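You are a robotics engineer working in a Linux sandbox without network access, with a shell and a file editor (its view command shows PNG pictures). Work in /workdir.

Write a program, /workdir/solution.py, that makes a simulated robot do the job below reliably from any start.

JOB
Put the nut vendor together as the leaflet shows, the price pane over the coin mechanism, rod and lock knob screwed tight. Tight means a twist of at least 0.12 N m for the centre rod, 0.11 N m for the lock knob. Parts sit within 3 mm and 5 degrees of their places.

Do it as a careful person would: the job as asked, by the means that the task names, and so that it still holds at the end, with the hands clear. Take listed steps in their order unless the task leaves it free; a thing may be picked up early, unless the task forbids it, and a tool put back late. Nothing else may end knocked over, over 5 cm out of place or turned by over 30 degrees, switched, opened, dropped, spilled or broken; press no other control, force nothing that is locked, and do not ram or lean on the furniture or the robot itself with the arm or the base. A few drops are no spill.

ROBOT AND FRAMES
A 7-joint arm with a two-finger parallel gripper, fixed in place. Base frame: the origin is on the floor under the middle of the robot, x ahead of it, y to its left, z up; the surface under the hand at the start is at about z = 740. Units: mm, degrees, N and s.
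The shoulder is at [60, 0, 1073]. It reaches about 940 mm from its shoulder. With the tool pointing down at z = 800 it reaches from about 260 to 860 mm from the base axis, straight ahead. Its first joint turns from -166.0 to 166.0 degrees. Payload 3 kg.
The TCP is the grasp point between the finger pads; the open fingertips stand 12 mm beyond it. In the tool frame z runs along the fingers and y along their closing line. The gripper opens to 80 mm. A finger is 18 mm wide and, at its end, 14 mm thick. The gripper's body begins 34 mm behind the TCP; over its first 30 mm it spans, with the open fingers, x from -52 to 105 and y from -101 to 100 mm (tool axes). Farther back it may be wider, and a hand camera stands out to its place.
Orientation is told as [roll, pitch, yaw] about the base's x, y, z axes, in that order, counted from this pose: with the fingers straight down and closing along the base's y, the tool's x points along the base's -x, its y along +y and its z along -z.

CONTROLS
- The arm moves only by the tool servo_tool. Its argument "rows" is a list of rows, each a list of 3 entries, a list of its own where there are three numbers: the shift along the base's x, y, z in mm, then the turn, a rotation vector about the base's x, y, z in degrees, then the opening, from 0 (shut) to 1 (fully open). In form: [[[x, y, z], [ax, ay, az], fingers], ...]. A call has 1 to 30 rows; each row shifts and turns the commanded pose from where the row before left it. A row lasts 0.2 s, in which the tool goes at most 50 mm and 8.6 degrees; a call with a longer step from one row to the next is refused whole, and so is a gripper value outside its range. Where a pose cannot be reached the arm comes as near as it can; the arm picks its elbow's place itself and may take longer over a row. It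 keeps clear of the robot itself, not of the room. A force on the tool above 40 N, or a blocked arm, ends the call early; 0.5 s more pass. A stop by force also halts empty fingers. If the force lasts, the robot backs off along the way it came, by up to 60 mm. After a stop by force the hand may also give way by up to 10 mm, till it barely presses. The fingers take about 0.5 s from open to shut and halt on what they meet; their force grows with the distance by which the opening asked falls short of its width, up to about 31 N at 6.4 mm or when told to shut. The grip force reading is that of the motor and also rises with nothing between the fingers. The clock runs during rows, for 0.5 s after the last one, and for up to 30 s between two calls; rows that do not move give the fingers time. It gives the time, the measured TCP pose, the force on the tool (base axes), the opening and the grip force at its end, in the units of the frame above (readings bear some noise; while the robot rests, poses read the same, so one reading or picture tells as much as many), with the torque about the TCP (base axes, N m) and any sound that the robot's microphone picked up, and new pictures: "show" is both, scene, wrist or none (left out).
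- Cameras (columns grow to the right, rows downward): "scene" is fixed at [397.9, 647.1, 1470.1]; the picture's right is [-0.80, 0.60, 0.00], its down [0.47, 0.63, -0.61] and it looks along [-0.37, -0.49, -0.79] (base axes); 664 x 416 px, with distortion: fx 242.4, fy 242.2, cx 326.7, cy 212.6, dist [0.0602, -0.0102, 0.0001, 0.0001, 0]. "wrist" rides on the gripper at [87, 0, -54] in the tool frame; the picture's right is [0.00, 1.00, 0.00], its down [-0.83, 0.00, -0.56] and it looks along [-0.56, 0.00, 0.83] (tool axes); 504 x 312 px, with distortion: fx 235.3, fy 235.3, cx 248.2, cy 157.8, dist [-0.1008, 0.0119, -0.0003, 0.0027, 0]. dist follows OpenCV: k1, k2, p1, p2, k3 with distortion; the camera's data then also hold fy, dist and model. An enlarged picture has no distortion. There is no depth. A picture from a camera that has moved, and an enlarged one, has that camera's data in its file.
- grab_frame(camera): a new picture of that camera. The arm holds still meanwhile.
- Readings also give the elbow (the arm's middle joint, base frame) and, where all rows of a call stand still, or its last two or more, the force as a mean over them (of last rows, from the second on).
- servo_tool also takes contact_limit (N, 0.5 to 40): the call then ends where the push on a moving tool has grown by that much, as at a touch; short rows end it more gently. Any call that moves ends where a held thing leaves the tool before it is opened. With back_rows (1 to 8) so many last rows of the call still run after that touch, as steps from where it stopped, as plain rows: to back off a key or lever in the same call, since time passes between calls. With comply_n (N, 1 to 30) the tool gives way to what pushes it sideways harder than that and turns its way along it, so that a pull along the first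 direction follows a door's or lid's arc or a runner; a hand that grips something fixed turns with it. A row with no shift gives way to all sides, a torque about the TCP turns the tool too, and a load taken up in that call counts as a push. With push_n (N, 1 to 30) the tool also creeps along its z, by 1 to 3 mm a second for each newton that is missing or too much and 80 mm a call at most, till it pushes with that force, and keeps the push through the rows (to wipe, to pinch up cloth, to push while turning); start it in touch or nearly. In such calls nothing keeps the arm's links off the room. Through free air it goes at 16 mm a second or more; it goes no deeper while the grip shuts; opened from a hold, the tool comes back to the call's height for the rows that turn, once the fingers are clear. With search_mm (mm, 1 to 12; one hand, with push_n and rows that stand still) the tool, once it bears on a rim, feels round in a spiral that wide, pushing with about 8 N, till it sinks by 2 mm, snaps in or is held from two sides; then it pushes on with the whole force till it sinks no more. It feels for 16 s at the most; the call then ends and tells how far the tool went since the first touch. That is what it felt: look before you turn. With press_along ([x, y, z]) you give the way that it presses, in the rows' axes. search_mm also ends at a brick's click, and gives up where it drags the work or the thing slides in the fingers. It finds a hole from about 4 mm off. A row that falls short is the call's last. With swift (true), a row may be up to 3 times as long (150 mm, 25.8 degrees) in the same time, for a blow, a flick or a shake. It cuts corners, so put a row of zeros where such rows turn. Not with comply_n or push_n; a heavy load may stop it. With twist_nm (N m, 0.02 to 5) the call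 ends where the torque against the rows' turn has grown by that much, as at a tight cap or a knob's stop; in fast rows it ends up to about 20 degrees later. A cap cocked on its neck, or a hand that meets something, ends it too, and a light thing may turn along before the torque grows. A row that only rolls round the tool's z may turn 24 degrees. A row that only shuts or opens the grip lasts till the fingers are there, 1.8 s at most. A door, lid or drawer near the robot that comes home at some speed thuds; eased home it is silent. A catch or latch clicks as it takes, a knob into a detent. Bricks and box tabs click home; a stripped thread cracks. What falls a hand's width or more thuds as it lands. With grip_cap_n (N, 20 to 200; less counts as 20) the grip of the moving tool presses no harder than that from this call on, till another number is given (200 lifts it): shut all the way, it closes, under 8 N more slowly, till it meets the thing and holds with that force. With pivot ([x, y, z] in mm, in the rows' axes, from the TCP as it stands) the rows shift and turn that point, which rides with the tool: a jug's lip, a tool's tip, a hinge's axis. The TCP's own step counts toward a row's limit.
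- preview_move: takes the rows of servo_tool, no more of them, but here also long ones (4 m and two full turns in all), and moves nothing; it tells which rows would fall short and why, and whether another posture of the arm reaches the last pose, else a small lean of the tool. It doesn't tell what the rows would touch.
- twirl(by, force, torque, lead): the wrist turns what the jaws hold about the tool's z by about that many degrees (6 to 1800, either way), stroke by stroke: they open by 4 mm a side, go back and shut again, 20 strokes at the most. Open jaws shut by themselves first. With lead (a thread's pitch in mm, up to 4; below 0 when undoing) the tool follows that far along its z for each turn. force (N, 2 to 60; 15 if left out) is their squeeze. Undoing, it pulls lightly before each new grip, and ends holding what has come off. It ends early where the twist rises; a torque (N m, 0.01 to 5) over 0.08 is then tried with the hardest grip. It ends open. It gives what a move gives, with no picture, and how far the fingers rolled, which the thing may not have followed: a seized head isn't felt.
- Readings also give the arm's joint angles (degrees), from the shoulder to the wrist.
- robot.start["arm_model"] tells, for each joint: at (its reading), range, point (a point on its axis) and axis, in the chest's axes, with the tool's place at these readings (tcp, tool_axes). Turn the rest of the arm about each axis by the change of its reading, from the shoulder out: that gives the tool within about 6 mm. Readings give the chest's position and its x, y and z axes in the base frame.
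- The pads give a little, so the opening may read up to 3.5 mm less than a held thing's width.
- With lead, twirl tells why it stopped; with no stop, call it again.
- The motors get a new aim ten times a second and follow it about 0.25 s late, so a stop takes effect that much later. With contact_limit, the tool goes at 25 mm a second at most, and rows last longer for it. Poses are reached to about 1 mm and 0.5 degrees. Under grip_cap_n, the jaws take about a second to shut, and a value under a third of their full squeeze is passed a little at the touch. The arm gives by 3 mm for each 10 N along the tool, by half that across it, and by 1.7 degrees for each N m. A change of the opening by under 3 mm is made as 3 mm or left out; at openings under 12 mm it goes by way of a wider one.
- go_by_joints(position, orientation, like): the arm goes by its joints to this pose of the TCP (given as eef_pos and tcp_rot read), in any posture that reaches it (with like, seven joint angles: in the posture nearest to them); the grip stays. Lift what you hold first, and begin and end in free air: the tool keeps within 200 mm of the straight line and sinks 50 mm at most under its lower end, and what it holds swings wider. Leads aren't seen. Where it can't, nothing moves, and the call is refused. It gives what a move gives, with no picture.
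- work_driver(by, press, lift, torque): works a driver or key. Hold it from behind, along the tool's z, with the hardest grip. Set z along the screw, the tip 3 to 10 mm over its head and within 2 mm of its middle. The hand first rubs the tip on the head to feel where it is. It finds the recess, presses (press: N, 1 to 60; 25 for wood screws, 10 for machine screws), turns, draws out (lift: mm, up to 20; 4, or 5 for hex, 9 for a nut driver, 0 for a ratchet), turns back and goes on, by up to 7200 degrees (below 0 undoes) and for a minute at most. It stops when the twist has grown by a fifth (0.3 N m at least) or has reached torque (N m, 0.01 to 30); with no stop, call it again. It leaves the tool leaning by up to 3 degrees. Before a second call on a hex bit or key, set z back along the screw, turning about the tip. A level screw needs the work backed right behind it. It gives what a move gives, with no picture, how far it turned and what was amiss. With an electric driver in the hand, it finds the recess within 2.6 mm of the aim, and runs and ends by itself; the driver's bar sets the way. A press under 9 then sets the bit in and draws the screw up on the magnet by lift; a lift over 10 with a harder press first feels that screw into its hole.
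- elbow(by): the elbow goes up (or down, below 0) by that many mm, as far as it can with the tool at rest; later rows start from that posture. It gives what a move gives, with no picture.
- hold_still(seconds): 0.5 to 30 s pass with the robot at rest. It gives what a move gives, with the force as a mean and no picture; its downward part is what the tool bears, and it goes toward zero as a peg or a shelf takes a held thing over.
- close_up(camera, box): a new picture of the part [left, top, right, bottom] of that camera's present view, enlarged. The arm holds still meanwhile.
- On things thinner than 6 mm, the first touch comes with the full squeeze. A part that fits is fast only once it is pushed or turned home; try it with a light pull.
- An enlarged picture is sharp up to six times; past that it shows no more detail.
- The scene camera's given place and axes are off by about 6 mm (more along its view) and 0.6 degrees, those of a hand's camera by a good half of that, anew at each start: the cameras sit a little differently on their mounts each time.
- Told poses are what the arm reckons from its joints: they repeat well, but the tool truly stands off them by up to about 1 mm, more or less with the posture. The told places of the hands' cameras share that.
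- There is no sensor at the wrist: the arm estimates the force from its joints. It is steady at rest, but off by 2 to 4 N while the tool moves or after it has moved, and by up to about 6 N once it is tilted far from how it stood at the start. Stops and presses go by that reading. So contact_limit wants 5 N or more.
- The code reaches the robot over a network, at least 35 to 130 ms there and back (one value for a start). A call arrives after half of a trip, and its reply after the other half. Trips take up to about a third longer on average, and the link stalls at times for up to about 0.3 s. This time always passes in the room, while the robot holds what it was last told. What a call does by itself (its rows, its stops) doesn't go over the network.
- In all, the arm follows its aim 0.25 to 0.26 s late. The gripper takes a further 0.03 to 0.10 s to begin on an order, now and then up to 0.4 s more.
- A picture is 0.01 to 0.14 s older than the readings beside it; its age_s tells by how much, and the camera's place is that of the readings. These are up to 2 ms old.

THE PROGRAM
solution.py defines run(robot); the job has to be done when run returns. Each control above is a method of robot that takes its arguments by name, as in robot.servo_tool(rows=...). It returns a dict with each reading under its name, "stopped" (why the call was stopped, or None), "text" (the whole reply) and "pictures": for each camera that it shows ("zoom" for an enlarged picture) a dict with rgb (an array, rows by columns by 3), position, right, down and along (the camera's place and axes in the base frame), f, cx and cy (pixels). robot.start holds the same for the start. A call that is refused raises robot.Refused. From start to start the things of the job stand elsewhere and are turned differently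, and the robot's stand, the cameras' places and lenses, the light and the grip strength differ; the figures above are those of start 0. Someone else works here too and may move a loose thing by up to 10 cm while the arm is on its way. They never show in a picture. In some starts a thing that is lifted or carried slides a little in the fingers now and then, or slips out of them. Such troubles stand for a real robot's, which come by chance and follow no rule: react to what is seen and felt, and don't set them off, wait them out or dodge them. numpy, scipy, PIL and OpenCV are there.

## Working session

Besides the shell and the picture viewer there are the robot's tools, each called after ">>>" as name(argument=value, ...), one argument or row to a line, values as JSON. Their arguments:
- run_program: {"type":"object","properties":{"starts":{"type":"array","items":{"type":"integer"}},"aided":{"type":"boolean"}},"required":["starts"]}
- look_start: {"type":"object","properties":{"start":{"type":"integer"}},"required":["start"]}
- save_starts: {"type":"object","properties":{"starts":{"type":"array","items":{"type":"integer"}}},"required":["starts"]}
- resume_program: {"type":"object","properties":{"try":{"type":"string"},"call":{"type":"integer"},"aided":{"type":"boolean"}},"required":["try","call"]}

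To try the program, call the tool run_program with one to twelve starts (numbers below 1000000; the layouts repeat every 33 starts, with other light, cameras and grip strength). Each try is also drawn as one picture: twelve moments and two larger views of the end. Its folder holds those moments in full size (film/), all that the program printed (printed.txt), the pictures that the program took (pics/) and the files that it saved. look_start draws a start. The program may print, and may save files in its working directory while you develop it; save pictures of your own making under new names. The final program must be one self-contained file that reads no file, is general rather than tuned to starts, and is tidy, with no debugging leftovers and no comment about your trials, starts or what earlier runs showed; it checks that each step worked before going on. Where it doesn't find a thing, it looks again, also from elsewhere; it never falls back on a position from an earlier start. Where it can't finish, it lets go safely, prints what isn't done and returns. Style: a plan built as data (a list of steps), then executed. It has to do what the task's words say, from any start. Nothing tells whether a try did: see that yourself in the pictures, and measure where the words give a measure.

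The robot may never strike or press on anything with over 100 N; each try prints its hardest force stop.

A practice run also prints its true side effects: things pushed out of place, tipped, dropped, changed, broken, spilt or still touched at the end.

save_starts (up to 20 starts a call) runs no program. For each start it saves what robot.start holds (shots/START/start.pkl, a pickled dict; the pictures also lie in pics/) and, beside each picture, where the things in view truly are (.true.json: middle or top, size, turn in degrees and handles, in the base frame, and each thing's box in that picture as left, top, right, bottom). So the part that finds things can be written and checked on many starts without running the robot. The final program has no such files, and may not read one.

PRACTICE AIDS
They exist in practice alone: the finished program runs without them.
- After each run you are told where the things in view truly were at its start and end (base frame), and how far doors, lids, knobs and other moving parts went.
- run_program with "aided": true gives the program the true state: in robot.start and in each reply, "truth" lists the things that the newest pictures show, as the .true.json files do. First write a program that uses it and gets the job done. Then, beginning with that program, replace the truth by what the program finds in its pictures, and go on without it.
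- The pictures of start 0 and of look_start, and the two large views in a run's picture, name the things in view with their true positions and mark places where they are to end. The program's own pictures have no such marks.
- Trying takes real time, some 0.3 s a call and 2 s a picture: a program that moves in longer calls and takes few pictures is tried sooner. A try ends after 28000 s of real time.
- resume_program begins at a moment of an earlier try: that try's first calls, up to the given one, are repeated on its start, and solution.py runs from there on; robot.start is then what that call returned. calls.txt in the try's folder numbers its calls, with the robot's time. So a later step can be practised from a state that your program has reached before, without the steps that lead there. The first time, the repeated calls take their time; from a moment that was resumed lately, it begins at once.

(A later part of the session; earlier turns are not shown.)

```bash
cd /workdir && sed -i '/F123/d' dev/t_nook.py && cat dev/t_job.py && sed -n 1,135p dev/tail.py && ./build.sh t_job.py t_nook.py
```

```text
def run(robot):
    b=None
    try:
        if robot.start.get('clock',0)<0.5:
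            b=Fitter(_Robot(robot)); b.take_stock(); k0=0
            log('mount',b.mount[:3,3].round(2),turn_between(np.eye(4),b.mount).round(2))
        else: b,k0=_restore(robot)
        for k in range(k0,min(len(PLAN),int(open('/workdir/last.txt').read()))):
            _save(b,k); log(f'STEP {k} {PLAN[k].kind.name} after call {b.robot.n} clock {b.robot.clock:.0f} real {_time.time()-_T0:.0f}')
            b.do(PLAN[k])
        _save(b,k+1); print('END after call',b.robot.n,'real',round(_time.time()-_T0))
    except Trouble as e: print('GAVE UP at step',k if b.chart and 'k' in dir() else None,e)
    b.stand_clear()
    try:
        t=b.all(BODY)[0]
        b.travel(within_reach(b.aimed(t.middle+(0,0,60),430,0,-5))); cv2.imwrite('end.png',b.picture(np.vstack([t.corners,t.corners+(0,0,120)]),5).rgb[:,:,::-1])
    except Exception as e: print('no end view',e)


# ================================================================ DEV ONLY
import pickle as _pickle, sys as _sys, os as _os, time as _time
_LOG=[]; _T0=_time.time()
def _draw(view,items,others=(),text=None,scale=1):
    im=cv2.resize(np.ascontiguousarray(view.rgb[:,:,::-1]),None,fx=scale,fy=scale,interpolation=cv2.INTER_CUBIC)
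    for shape,T in items:
        p,t=view.visible(shape,T,others)
        if not len(p): continue
        at,n=view.lines(T,p,t); off,st=view.edges_near(at,n,1.5)
        for a,o,s in zip(at,off,st):
            q=((a+0.5)*scale-0.5)*16
            cv2.circle(im,(int(q[0]),int(q[1])),10,(0,255,0) if abs(o)<0.9 and s>0.2 else (255,0,255),-1,cv2.LINE_AA,4)
    if text: cv2.putText(im,text,(3,14),0,0.5,(0,255,255),1)
    return im
def _names(): return {id(v.shape):k for k,v in globals().items() if isinstance(v,Kind) and k!='PRICE_PANE'}|{id(v):'='+k for k,v in globals().items() if isinstance(v,Shape)}
def _items(items):
    n=_names(); return [(n[id(s)],T.copy()) for s,T in items if id(s) in n]
class _Robot:
    def __init__(s,r): s._r=r; s.start=r.start; s.Refused=r.Refused; s.n=0; s.npic=0; s.clock=0
    def __getattr__(s,name):
        f=getattr(s._r,name)
        def g(**k):
            s.n+=1
            try: r=f(**k)
            except s.Refused as e: log('   REFUSED',name,str(e)[:300]); raise
            s.clock=r.get('clock',s.clock)
            if name!='close_up' and 'eef_pos' in r:
                extra=[l for l in r['text'].split('\n') if ':' not in l or l.split(':')[0] not in ('clock','eef_pos','tcp_rot','force','mean force','moment','width','finger_force','joint angles','elbow','chest position','chest axes','stops so far')]
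                with open('arm.txt','a') as f_: f_.write(f"{s.n} {r['clock']} {_sys._getframe(4).f_code.co_name}/{_sys._getframe(3).f_code.co_name} {name} {len(k.get('rows',()))} at{r['eef_pos']} rot{r['tcp_rot']} q{np.round(r['joint angles']).astype(int).tolist()} F{r['force']} M{r['moment']} w{r['width']} {' | '.join(extra)[:300]}\n")
            if r.get('stopped'): log(f'   #{s.n} stop:',r['stopped'][:70])
            if name=='close_up': s.npic+=1; s.last=r['pictures']['zoom']
            return r
        return g
VERBOSE=True
_rd=Arm.read
def _read(self,reply): self.reply=reply; self.force=np.array(reply['force']); return _rd(self,reply)
Arm.read=_read
_lastview=[None]
_pic=Bench.picture
def _picture(self,*a,**k):
    v=_pic(self,*a,**k); v.n=self.robot.n; _lastview[0]=v
    with open('log.pkl','ab') as f: _pickle.dump(dict(n=v.n,pic=self.robot.last,T=self.arm.pose,w=self.arm.width,mount=self.mount,by=_sys._getframe(1).f_code.co_name),f)
    return v
Bench.picture=_picture
def _note(tag,views,shape,prior,others,r,**more):
    name=_names().get(id(shape),'?'); v=views[0]; d=r.pose[:3,3]-prior[:3,3]
    txt=f"{v.n} {tag} {name} {r.share:.2f}/{r.points}"
    log('   ',txt,'at',r.pose[:3,3].round(1),round(yaw_of(r.pose),1),'d',d.round(2),turn_between(prior,r.pose).round(1))
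    _os.makedirs('dbg',exist_ok=True); cv2.imwrite(f'dbg/{v.n:04d}_{tag}_{name.strip("=")}.jpg',_draw(v,[(shape,r.pose)],others,txt),[1,92])
    with open('fits.pkl','ab') as f: _pickle.dump(dict(n=[v.n for v in views],tag=tag,name=name,prior=prior,others=_items(others),pose=r.pose,share=r.share,points=r.points,**more),f)
_match,_fit=match,fit; _depth=[0]
def match(view,kind,rough,span,others=(),**k):
    _depth[0]+=1
    try: r=_match(view,kind,rough,span,others,**k)
    finally: _depth[0]-=1
    _note(_sys._getframe(1).f_code.co_name,[view],kind.shape,rough,others,r,span=span,k=k); return r
def fit(views,shape,prior,slack,others=(),**k):
    r=_fit(views,shape,prior,slack,others,**k)
    if not _depth[0] and _sys._getframe(1).f_code.co_name not in ('look_at_part','look_at_pane'): _note(_sys._getframe(1).f_code.co_name,views,shape,prior,others,r,slack=slack,k=k)
    return r
np.set_printoptions(suppress=True,linewidth=200)

_slip=Fitter.look_in_hand
def _look_in_hand(self,*a):
    prior=self.arm.pose@self.in_hand; _slip(self,*a); T=self.arm.pose@self.in_hand; v=_lastview[0]; o=self.others(self.held)
    p,t=v.visible(self.held.shape,T,o); sh=0
    if len(p): off,st=v.edges_near(*v.lines(T,p,t),1.5); sh=np.mean((abs(off)<0.9)&(st>0.2))
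    _note('inhand',[v],self.held.shape,prior,o,Fit(T,sh,len(p)),tool=self.arm.pose)
Fitter.look_in_hand=_look_in_hand
def log(*a):
    with open('log.txt','a') as f: print(*a,file=f)
def _wrap(cls,name,show):
    f=getattr(cls,name)
    def g(self,*a,**k):
        r=f(self,*a,**k); t=show(self,a,r)
        if t: log(f'  #{self.robot.n} {name}',t)
        return r
    setattr(cls,name,g)
_wrap(Fitter,'approach',lambda b,a,g: g and f"cost {g.cost:.1f} at{g.grip.at} tilt {np.degrees(np.arcsin(g.tool[2,0])):.0f} skew {g.grip.skew} tw {twist(a[0].pose@g.pick):.0f}>{twist(a[1].pose@pose(yaw=g.turn)@g.tool):.0f} st {stretch(a[0].pose@g.pick):.0f} early {g.early}")
_wrap(Fitter,'take',lambda b,a,r: f"width {b.gripped} F{b.arm.force}")
_wrap(Fitter,'insert',lambda b,a,r: f"{'JAM ' if r>2.5 else ''}left {r:.1f} off{a[3]} F{b.arm.force}")
_wrap(Fitter,'sits',lambda b,a,r: str(r))
_wrap(Bench,'seek',lambda b,a,r: f"SEEK {a[0].kind.name} {a[0].middle.round(0)}")
_wrap(Bench,'unwind',lambda b,a,r: str(np.round(b.arm.joints)))
_wrap(Fitter,'set_aside',lambda b,a,r: f"ASIDE {a[0].kind.name} {r} {a[0].middle.round()}")
_wrap(Fitter,'slide_rack',lambda b,a,r: f"SLIDE {r} {[((inv(t.first)@t.pose)[:2,3].round(1),round(yaw_of(inv(t.first)@t.pose),1)) for t in b.all(PANE_RACK)]} away {b.rack_away}")
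_wrap(Fitter,'mouth',lambda b,a,r: b.held.shape.clear and f"{(inv(a[0].pose)@r)[:2,3].round(2)} {yaw_of(inv(a[0].pose)@r):.2f}")
_wrap(Arm,'land',lambda b,a,r: str(b.error(*a[:2]).round(2)))
_wrap(Bench,'dip_to',lambda b,a,r: (b.headroom(a[0])>15 or not r) and f'{r} {b.headroom(a[0]):.0f}')
_wrap(Arm,'twirl',lambda b,a,r: f"{r} rolled {b.reply.get('fingers rolled')} at {b.at}")
_ti=Trouble.__init__
def _tinit(self,msg): _ti(self,msg); log('TROUBLE',msg)
Trouble.__init__=_tinit
_se=View.strip_end
def _strip_end(v,point,across,*a):
    e=_se(v,point,across,*a); s=(e-point)@unit(np.cross(point-v.eye,across)); im=np.ascontiguousarray(v.rgb[:,:,::-1]).copy()
    for q,c in ((point,(0,0,255)),(e,(0,255,255))):
        for y in (-3,3): cv2.circle(im,tuple(np.round(v.project(q+y*across)).astype(int).tolist()),2,c,-1)
    cv2.putText(im,f'{v.n} {s:.2f}',(3,14),0,0.5,(0,255,255),1); _os.makedirs('dbg',exist_ok=True); cv2.imwrite(f'dbg/{v.n:04d}_end.jpg',im); log('    end',v.n,round(s,2)); return e
View.strip_end=_strip_end
def _save(b,k):
    ix={id(t):i for i,t in enumerate(b.things)}; names={id(v):n for n,v in globals().items() if isinstance(v,Kind)}
    d=dict(things=[(names[id(t.kind)],t.pose,ix.get(id(t.carrier))) for t in b.things],levels=[t.level for t in b.things],firsts=[t.first for t in b.things],mount=b.mount,camera=b.camera,lens=b.lens,
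           aim=b.arm.aim,opening=b.arm.opening,table=b.chart.table,n=b.robot.n,k=k)
    _pickle.dump(d,open(f'state{k}.pkl','wb'))
def _restore(robot):
    "resume: /workdir/resume.txt holds the path of a state file"
    d=_pickle.load(open(open('/workdir/resume.txt').read().strip(),'rb'))
    r=_Robot(robot); r.n=d['n']; rep=r.hold_still(seconds=0.5)
    r.start=dict(rep,pictures=dict(wrist=d['lens'])); b=Fitter(r)
    b.things=[Thing(globals()[n],T) for n,T,_ in d['things']]
    for t,(_,_,c) in zip(b.things,d['things']): t.carrier=None if c is None else b.things[c]
    for t,z in zip(b.things,d.get('levels') or [t.pose[2,3] for t in b.things]): t.level=z
    for t,T in zip(b.things,d.get('firsts',())): t.first=T
    b.mount=d['mount']; b.camera=d['camera']; b.arm.aim=d['aim']; b.arm.opening=d['opening']
    b.chart=Chart([],d['table']); return b,d['k']
_mf=match_fallen
def match_fallen(views,kind,lean,place,others):
    _depth[0]+=1
    try: r=_mf(views,kind,lean,place,others)
    finally: _depth[0]-=1
    name=_names()[id(kind.shape)]; txt=f"{views[0].n} {name} {lean} {r.share:.2f}/{r.points} lean {lean_of(r.pose):.0f}"
    log('    fallen',txt,(apply(r.pose,kind.shape.middle)-(0,0,TABLE)).round(1),'place',(place[:3,3]-(0,0,TABLE)).round())
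    _os.makedirs('dbg',exist_ok=True); cv2.imwrite(f'dbg/{views[0].n:04d}_fallen_{name}_{lean}.jpg',np.hstack([_draw(v,[(kind.shape.all_round,r.pose)],others,txt) for v in views]),[1,92])
    with open('fits.pkl','ab') as f: _pickle.dump(dict(n=[v.n for v in views],tag='fallen',name=name,lean=lean,prior=place,others=_items(others),pose=r.pose,share=r.share,points=r.points),f)
    return r
_wrap(Bench,'search',lambda b,a,r: f"SEARCH {a[0].kind.name} {r} lean {lean_of(a[0].pose):.0f} {(a[0].middle-(0,0,TABLE)).round()} carrier {a[0].carrier and a[0].carrier.kind.name}")
_ld=Fitter.lay_down
def _lay_down(b,T): log(f'  #{b.robot.n} lay_down lean {lean_of(b.home.pose):.0f}>{lean_of(T):.0f} tilt {np.degrees(np.arcsin((b.home.pose@b.grasp.tool)[2,0])):.0f}>{np.degrees(np.arcsin((T@b.grasp.tool)[2,0])):.0f} grip {b.grasp.grip.at} at',T[:3,3].round()); _ld(b,T)
Fitter.lay_down=_lay_down
```

>>> run_program(
  starts=[28,5,32,8],
  aided=true,
)

```text
start 28: the program ran to its end; ended at 918 s after 336 calls; force stops 0; side effects: none; picture: runs/053_start28/film.png
truly, at the start (base frame, mm): coin drawer middle [551.0, -7.0, 775.0], turned 140.0 degrees; coin mechanism middle [751.0, -166.0, 762.0], turned 150.0 degrees; hopper deck middle [345.0, 474.0, 761.0], turned 147.0 degrees; portion wheel middle [298.0, 302.0, 752.0], turned 152.0 degrees; portion sleeve middle [439.0, 130.0, 750.0], turned 137.0 degrees; portion sleeve middle [346.0, 628.0, 750.0], turned 121.0 degrees; portion sleeve middle [145.0, 471.0, 750.0], turned 23.0 degrees; chute cover middle [201.0, 396.0, 750.0], turned 3.0 degrees; corner post middle [840.0, 147.0, 800.0], turned -63.0 degrees; corner post middle [865.0, 97.0, 800.0], turned -63.0 degrees; corner post middle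 [884.0, 170.0, 800.0], turned -63.0 degrees; corner post middle [909.0, 120.0, 800.0], turned -63.0 degrees; clear pane middle [711.0, 249.0, 791.0], turned -51.0 degrees; clear pane middle [683.0, 226.0, 791.0], turned -51.0 degrees; clear pane middle [655.0, 204.0, 791.0], turned -51.0 degrees; price pane middle [627.0, 181.0, 791.0], turned -51.0 degrees
truly, at the end (base frame, mm): coin mechanism middle [450.0, 253.0, 802.0], turned -45.0 degrees; hopper deck middle [495.0, 298.0, 840.0], turned -45.0 degrees; portion wheel middle [298.0, 302.0, 752.0], turned 152.0 degrees; portion sleeve middle [439.0, 130.0, 750.0], turned 137.0 degrees; portion sleeve middle [346.0, 628.0, 750.0], turned 121.0 degrees; portion sleeve middle [145.0, 471.0, 750.0], turned 23.0 degrees; chute cover middle [201.0, 396.0, 750.0], turned 3.0 degrees; corner post middle [418.0, 298.0, 884.0], turned 45.0 degrees; corner post middle [865.0, 97.0, 800.0], turned -63.0 degrees; corner post middle [884.0, 170.0, 800.0], turned -63.0 degrees; corner post middle [909.0, 120.0, 800.0], turned -63.0 degrees; clear pane middle [713.0, 251.0, 791.0], turned -51.0 degrees; clear pane middle [685.0, 229.0, 791.0], turned -51.0 degrees; clear pane middle [656.0, 206.0, 791.0], turned -51.0 degrees; price pane middle [625.0, 183.0, 791.0], turned -51.0 degrees; vendor lid middle [209.0, 657.0, 751.0], turned 26.0 degrees
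calls 188-336 False
no place

start 5: the program ran to its end; ended at 1057 s after 481 calls; force stops 0; side effects: none; picture: runs/053_start5/film.png
truly, at the start (base frame, mm): coin drawer middle [738.0, -199.0, 775.0], turned 87.0 degrees; coin mechanism middle [348.0, -289.0, 762.0], turned 126.0 degrees; hopper deck middle [498.0, 288.0, 761.0], turned -155.0 degrees; portion wheel middle [328.0, -58.0, 752.0], turned 31.0 degrees; portion sleeve middle [445.0, 487.0, 750.0], turned -147.0 degrees; portion sleeve middle [435.0, 579.0, 750.0], turned 82.0 degrees; portion sleeve middle [296.0, 627.0, 750.0], turned -165.0 degrees; chute cover middle [348.0, 412.0, 750.0], turned 25.0 degrees; corner post middle [505.0, -225.0, 800.0], turned -93.0 degrees; corner post middle [502.0, -281.0, 800.0], turned -93.0 degrees; corner post middle [555.0, -228.0, 800.0], turned -93.0 degrees; corner post middle [552.0, -284.0, 800.0], turned -93.0 degrees; clear pane middle [593.0, -70.0, 791.0], turned -95.0 degrees; clear pane middle [557.0, -67.0, 791.0], turned -95.0 degrees; clear pane middle [521.0, -64.0, 791.0], turned -95.0 degrees; price pane middle [486.0, -61.0, 791.0], turned -95.0 degrees
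truly, at the end (base frame, mm): coin mechanism middle [397.0, 110.0, 802.0], turned -90.0 degrees; hopper deck middle [460.0, 110.0, 840.0], turned -90.0 degrees; portion wheel middle [328.0, -58.0, 752.0], turned 31.0 degrees; portion sleeve middle [445.0, 487.0, 750.0], turned -147.0 degrees; portion sleeve middle [435.0, 579.0, 750.0], turned 82.0 degrees; portion sleeve middle [296.0, 627.0, 750.0], turned -165.0 degrees; chute cover middle [348.0, 412.0, 750.0], turned 25.0 degrees; corner post middle [405.0, 165.0, 884.0], turned 90.0 degrees; corner post middle [514.0, 165.0, 884.0], turned 90.0 degrees; corner post middle [555.0, -228.0, 800.0], turned -93.0 degrees; corner post middle [552.0, -284.0, 800.0], turned -93.0 degrees; clear pane middle [596.0, -66.0, 791.0], turned -95.0 degrees; clear pane middle [560.0, -63.0, 791.0], turned -95.0 degrees; clear pane middle [524.0, -59.0, 791.0], turned -95.0 degrees; price pane middle [485.0, -58.0, 791.0], turned -95.0 degrees; vendor lid middle [570.0, 541.0, 751.0], turned 168.0 degrees
calls 275-384 False
calls 395-481 False

start 32: the program ran to its end; ended at 846 s after 317 calls; force stops 0; side effects: none; picture: runs/053_start32/film.png
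truly, at the start (base frame, mm): coin drawer middle [501.0, -24.0, 775.0], turned 152.0 degrees; coin mechanism middle [548.0, 57.0, 762.0], turned 9.0 degrees; hopper deck middle [410.0, 467.0, 761.0], turned -151.0 degrees; portion wheel middle [287.0, 297.0, 752.0], turned 96.0 degrees; portion sleeve middle [67.0, 391.0, 750.0], turned -7.0 degrees; portion sleeve middle [19.0, 472.0, 750.0], turned -131.0 degrees; portion sleeve middle [363.0, 353.0, 750.0], turned -113.0 degrees; chute cover middle [207.0, 383.0, 750.0], turned 135.0 degrees; corner post middle [740.0, 64.0, 800.0], turned -23.0 degrees; corner post middle [791.0, 42.0, 800.0], turned -23.0 degrees; corner post middle [760.0, 110.0, 800.0], turned -23.0 degrees; corner post middle [811.0, 88.0, 800.0], turned -23.0 degrees; clear pane middle [657.0, 242.0, 791.0], turned -43.0 degrees; clear pane middle [632.0, 215.0, 791.0], turned -43.0 degrees; clear pane middle [607.0, 189.0, 791.0], turned -43.0 degrees; price pane middle [582.0, 163.0, 791.0], turned -43.0 degrees
truly, at the end (base frame, mm): coin mechanism middle [415.0, 218.0, 802.0], turned -45.0 degrees; hopper deck middle [460.0, 262.0, 840.0], turned -45.0 degrees; portion wheel middle [287.0, 297.0, 752.0], turned 96.0 degrees; portion sleeve middle [67.0, 391.0, 750.0], turned -7.0 degrees; portion sleeve middle [19.0, 472.0, 750.0], turned -131.0 degrees; portion sleeve middle [363.0, 353.0, 750.0], turned -113.0 degrees; chute cover middle [207.0, 383.0, 750.0], turned 135.0 degrees; corner post middle [382.0, 262.0, 884.0], turned 135.0 degrees; corner post middle [791.0, 42.0, 800.0], turned -23.0 degrees; corner post middle [459.0, 339.0, 884.0], turned -135.0 degrees; corner post middle [811.0, 88.0, 800.0], turned -23.0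 degrees; clear pane middle [659.0, 241.0, 791.0], turned -44.0 degrees; clear pane middle [634.0, 215.0, 791.0], turned -44.0 degrees; clear pane middle [609.0, 189.0, 791.0], turned -44.0 degrees; price pane middle [580.0, 161.0, 792.0], turned -44.0 degrees; vendor lid middle [202.0, 610.0, 751.0], turned 93.0 degrees
calls 134-228 False
calls 240-317 False

start 8: the program ran to its end; ended at 1551 s after 580 calls; force stops 0; side effects: none; picture: runs/053_start8/film.png
truly, at the start (base frame, mm): coin drawer middle [590.0, -28.0, 775.0], turned -116.0 degrees; coin mechanism middle [616.0, -138.0, 762.0], turned -135.0 degrees; hopper deck middle [489.0, 410.0, 761.0], turned -155.0 degrees; portion wheel middle [424.0, 60.0, 752.0], turned 153.0 degrees; portion sleeve middle [401.0, 319.0, 750.0], turned -132.0 degrees; portion sleeve middle [419.0, 558.0, 750.0], turned 114.0 degrees; portion sleeve middle [369.0, 198.0, 750.0], turned 7.0 degrees; chute cover middle [310.0, 281.0, 750.0], turned 134.0 degrees; corner post middle [744.0, -86.0, 800.0], turned -27.0 degrees; corner post middle [794.0, -111.0, 800.0], turned -27.0 degrees; corner post middle [767.0, -41.0, 800.0], turned -27.0 degrees; corner post middle [817.0, -67.0, 800.0], turned -27.0 degrees; clear pane middle [799.0, 187.0, 791.0], turned -44.0 degrees; clear pane middle [774.0, 161.0, 791.0], turned -44.0 degrees; clear pane middle [748.0, 135.0, 791.0], turned -44.0 degrees; price pane middle [723.0, 109.0, 791.0], turned -44.0 degrees
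truly, at the end (base frame, mm): hopper deck middle [522.0, 190.0, 840.0], turned -38.0 degrees; portion wheel middle [424.0, 60.0, 752.0], turned 153.0 degrees; portion sleeve middle [401.0, 319.0, 750.0], turned -132.0 degrees; portion sleeve middle [419.0, 558.0, 750.0], turned 114.0 degrees; portion sleeve middle [369.0, 198.0, 750.0], turned 7.0 degrees; chute cover middle [310.0, 281.0, 750.0], turned 134.0 degrees; corner post middle [446.0, 181.0, 884.0], turned -128.0 degrees; corner post middle [484.0, 425.0, 747.0], turned -45.0 degrees; clear pane middle [803.0, 188.0, 791.0], turned -45.0 degrees; clear pane middle [778.0, 163.0, 791.0], turned -45.0 degrees; clear pane middle [752.0, 137.0, 791.0], turned -45.0 degrees; price pane middle [722.0, 110.0, 792.0], turned -45.0 degrees; vendor lid middle [280.0, 486.0, 751.0], turned 177.0 degrees; leaflet middle [610.0, 613.0, 873.0], turned -51.0 degrees; vendor body middle [517.0, 184.0, 804.0], turned -39.0 degrees; pane block middle [763.0, 148.0, 750.0], turned -45.0 degrees
calls 160-261 False
FAILED False
```

```bash
cd /workdir && for s in 28 5 32 8; do echo == $s; grep -E "DROP|SLIDE|RESULT|TROUBLE|lay_down|SEARCH|stop:" runs/053_start$s/log.txt | cut -c1-220; done
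```

```text
== 28
TROUBLE the fingers did not close on the coin mechanism
   #89 stop: stopped in row 19: the force on the tool changed by as much as was ask
   #102 stop: stopped in row 5: the held thing left the tool; the commanded pose is 
TROUBLE the arm was stopped on its way (stopped in row 5: the held thing left the tool; the commanded pose is now the measured one)
  #122 search SEARCH coin drawer True lean 0 [555.  28.  35.] carrier None
   #150 stop: stopped in row 29: the force on the tool changed by as much as was ask
   #170 stop: stopped in row 21: the force on the tool changed by as much as was ask
DROP post ways 0
  #200 search SEARCH post True lean 90 [714. 147.   7.] carrier None
  #210 slide_rack SLIDE True [(array([ 0.7, 77.4]), np.float64(0.1))] away True
  #216 search SEARCH post True lean 90 [714. 148.   7.] carrier None
  #222 lay_down lean 90>90 tilt -14>-14 grip (0, 0, 84) at [635.  -0. 747.]
   #224 stop: stopped in row 11: the force on the tool changed by as much as was ask
  #233 search SEARCH post True lean 90 [579.   0.   7.] carrier None
  #238 lay_down lean 90>0 tilt 46>-44 grip (0, 0, 100) at [ 717. -176.  740.]
   #239 stop: stopped in row 6: the held thing left the tool; the commanded pose is 
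TROUBLE the arm was stopped on its way (stopped in row 6: the held thing left the tool; the commanded pose is now the measured one)
  #255 search SEARCH post True lean 90 [605. -16.   7.] carrier None
  #260 lay_down lean 90>0 tilt 46>-44 grip (0, 0, 84) at [ 717. -176.  740.]
   #261 stop: stopped in row 3: the held thing left the tool; the commanded pose is 
TROUBLE the arm was stopped on its way (stopped in row 3: the held thing left the tool; the commanded pose is now the measured one)
  #269 search SEARCH post True lean 90 [606. -13.   7.] carrier None
  #275 lay_down lean 90>90 tilt 14>14 grip (0, 0, 100) at [525.   0. 747.]
   #277 stop: stopped in row 11: the force on the tool changed by as much as was ask
  #286 search SEARCH post True lean 90 [580.   1.   7.] carrier None
  #291 lay_down lean 90>0 tilt 46>-44 grip (0, 0, 100) at [ 717. -176.  740.]
   #293 stop: stopped in row 11: the force on the tool changed by as much as was ask
  #302 search SEARCH post True lean 0 [ 724. -171.   55.] carrier None
   #322 stop: stopped in row 10: the force on the tool changed by as much as was ask
  #336 slide_rack SLIDE True [(array([-0.7,  1.6]), np.float64(0.1))] away False
RESULT post calls 188-336 False
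== 5
   #72 stop: stopped in row 5: the force on the tool changed by as much as was aske
   #73 stop: stopped in row 3: the force on the tool changed by as much as was aske
   #86 stop: stopped in row 6: the force on the tool changed by as much as was aske
   #87 stop: stopped in row 3: the force on the tool changed by as much as was aske
   #99 stop: stopped in row 5: the force on the tool changed by as much as was aske
   #100 stop: stopped in row 2: the force on the tool changed by as much as was aske
   #112 stop: stopped in row 4: the force on the tool changed by as much as was aske
   #113 stop: stopped in row 2: the force on the tool changed by as much as was aske
   #125 stop: stopped in row 5: the force on the tool changed by as much as was aske
   #126 stop: stopped in row 2: the force on the tool changed by as much as was aske
   #141 stop: stopped in row 4: the force on the tool changed by as much as was aske
   #142 stop: stopped in row 2: the force on the tool changed by as much as was aske
   #153 stop: stopped in row 5: the force on the tool changed by as much as was aske
   #154 stop: stopped in row 2: the force on the tool changed by as much as was aske
   #167 stop: stopped in row 5: the force on the tool changed by as much as was aske
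   #168 stop: stopped in row 2: the force on the tool changed by as much as was aske
TROUBLE the coin mechanism does not go in
   #181 stop: stopped in row 4: the force on the tool changed by as much as was aske
   #231 stop: stopped in row 29: the force on the tool changed by as much as was ask
   #258 stop: stopped in row 21: the force on the tool changed by as much as was ask
DROP post ways 0
  #287 search SEARCH post True lean 90 [ 524. -147.    7.] carrier None
  #296 slide_rack SLIDE True [(array([-0.2, 38.4]), np.float64(-0.1))] away True
  #302 search SEARCH post True lean 90 [ 523. -146.    7.] carrier None
   #315 stop: stopped in row 5: the force on the tool changed by as much as was aske
  #324 lay_down lean 90>90 tilt -0>0 grip (0, 0, 100) at [ 303. -521.  747.]
   #326 stop: stopped in row 11: the force on the tool changed by as much as was ask
  #335 search SEARCH post True lean 90 [ 280. -473.    7.] carrier None
  #340 lay_down lean 90>0 tilt 46>-44 grip (0, 0, 100) at [ 581. -437.  740.]
   #342 stop: stopped in row 11: the force on the tool changed by as much as was ask
  #351 search SEARCH post True lean 0 [ 581. -437.   55.] carrier None
   #369 stop: stopped in row 10: the force on the tool changed by as much as was ask
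  #384 slide_rack SLIDE True [(array([0.3, 1.2]), np.float64(-0.2))] away False
RESULT post calls 275-384 False
DROP post ways 0
  #409 search SEARCH post True lean 90 [446. -52.   7.] carrier None
  #418 slide_rack SLIDE True [(array([-19.4,  34.1]), np.float64(-23.4))] away True
  #424 search SEARCH post True lean 90 [446. -52.   7.] carrier None
  #432 lay_down lean 90>0 tilt 46>-44 grip (0, 0, 100) at [551. 344. 740.]
   #435 stop: stopped in row 11: the force on the tool changed by as much as was ask
  #446 search SEARCH post True lean 0 [552. 344.  55.] carrier None
   #466 stop: stopped in row 10: the force on the tool changed by as much as was ask
  #481 slide_rack SLIDE True [(array([-4. ,  0.8]), np.float64(-0.3))] away False
RESULT post calls 395-481 False
== 32
   #98 stop: stopped in row 29: the force on the tool changed by as much as was ask
   #116 stop: stopped in row 21: the force on the tool changed by as much as was ask
DROP post ways 0
  #146 search SEARCH post True lean 90 [673. 137.   7.] carrier None
  #156 slide_rack SLIDE True [(array([ 0.1, 75.9]), np.float64(0.2))] away True
  #162 search SEARCH post True lean 90 [674. 137.   8.] carrier None
  #168 lay_down lean 90>90 tilt -0>0 grip (0, 0, 84) at [555.  -0. 747.]
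   #170 stop: stopped in row 11: the force on the tool changed by as much as was ask
  #179 search SEARCH post True lean 90 [501.  -1.   7.] carrier None
  #184 lay_down lean 90>0 tilt 46>-44 grip (0, 0, 84) at [ 640. -155.  740.]
   #186 stop: stopped in row 11: the force on the tool changed by as much as was ask
  #197 search SEARCH post True lean 0 [ 640. -156.   55.] carrier None
  #228 slide_rack SLIDE True [(array([0.4, 1.3]), np.float64(0.1))] away False
RESULT post calls 134-228 False
DROP post ways 0
  #254 search SEARCH post True lean 90 [548. 147.   7.] carrier None
  #264 slide_rack SLIDE True [(array([ 1.3, 77.9]), np.float64(-0.2))] away True
  #270 search SEARCH post True lean 90 [547. 146.   7.] carrier None
  #276 lay_down lean 90>0 tilt 46>-44 grip (0, 0, 84) at [ 601. -145.  740.]
   #278 stop: stopped in row 12: the force on the tool changed by as much as was ask
  #289 search SEARCH post True lean 0 [ 602. -145.   55.] carrier None
   #303 stop: stopped in row 10: the force on the tool changed by as much as was ask
  #317 slide_rack SLIDE True [(array([ 1.3, -0.1]), np.float64(-0.1))] away False
RESULT post calls 240-317 False
== 8
   #85 stop: stopped in row 19: the force on the tool changed by as much as was ask
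   #107 stop: stopped in row 29: the force on the tool changed by as much as was ask
   #117 stop: stopped in row 7: the held thing left the tool; the commanded pose is 
TROUBLE the deck slipped out
  #125 search SEARCH deck True lean 0 [483. 404.  21.] carrier None
   #144 stop: stopped in row 21: the force on the tool changed by as much as was ask
DROP post ways 0
  #172 search SEARCH post True lean 90 [815.  87.   7.] carrier None
  #182 slide_rack SLIDE True [(array([ 1.7, 77. ]), np.float64(-0.2))] away True
  #188 search SEARCH post True lean 90 [815.  87.   7.] carrier None
  #194 lay_down lean 90>90 tilt 0>0 grip (0, 0, 84) at [659.  39. 747.]
  #205 search SEARCH post True lean 90 [621.   0.   7.] carrier None
  #211 lay_down lean 90>0 tilt 46>-44 grip (0, 0, 84) at [658.  52. 740.]
   #213 stop: stopped in row 12: the force on the tool changed by as much as was ask
  #224 search SEARCH post True lean 0 [660.  54.  55.] carrier None
   #245 stop: stopped in row 10: the force on the tool changed by as much as was ask
  #261 slide_rack SLIDE True [(array([1.2, 3. ]), np.float64(-0.4))] away False
RESULT post calls 160-261 False
DROP post ways 0
  #301 search SEARCH post True lean 90 [805. 242.   7.] carrier None
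  #307 lay_down lean 90>90 tilt -14>-14 grip (0, 0, 100) at [523. 463. 747.]
   #310 stop: stopped in row 11: the force on the tool changed by as much as was ask
  #319 search SEARCH post True lean 90 [485. 425.   7.] carrier None
   #320 stop: stopped in row 23: the arm was blocked (forearm on something outside);
TROUBLE the arm was stopped on its way (stopped in row 23: the arm was blocked (forearm on something outside); the commanded pose is now the measured one)
   #323 stop: stopped in row 3: the arm was blocked; the commanded pose is now the m
TROUBLE the fingers did not close on the post
TROUBLE the post cannot be found
  #458 search SEARCH post True lean 90 [485. 425.   7.] carrier None
  #464 lay_down lean 90>90 tilt 14>14 grip (0, 0, 100) at [445. 385. 747.]
   #466 stop: stopped in row 11: the force on the tool changed by as much as was ask
  #475 search SEARCH post True lean 90 [485. 424.   7.] carrier None
   #480 stop: stopped in row 7: the held thing left the tool; the commanded pose is 
TROUBLE the post slipped out
  #490 search SEARCH post True lean 90 [483. 420.   7.] carrier None
  #496 lay_down lean 90>90 tilt 14>14 grip (0, 0, 100) at [445. 385. 747.]
   #498 stop: stopped in row 11: the force on the tool changed by as much as was ask
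  #507 search SEARCH post True lean 90 [485. 424.   7.] carrier None
   #509 stop: stopped in row 4: the arm was blocked (forearm on something outside); 
   #510 stop: stopped in row 3: the arm was blocked (forearm on something outside); 
TROUBLE the fingers do not get down to the post
TROUBLE the post is not where it is expected
  #552 search SEARCH post True lean 90 [485. 424.   7.] carrier None
  #558 lay_down lean 90>90 tilt 14>14 grip (0, 0, 100) at [445. 385. 747.]
   #560 stop: stopped in row 11: the force on the tool changed by as much as was ask
  #571 search SEARCH post True lean 90 [485. 425.   7.] carrier None
   #574 stop: stopped in row 3: the arm was blocked (forearm on something outside); 
   #575 stop: stopped in row 3: the arm was blocked (forearm on something outside); 
TROUBLE the fingers do not get down to the post
RESULT post FAILED False
```

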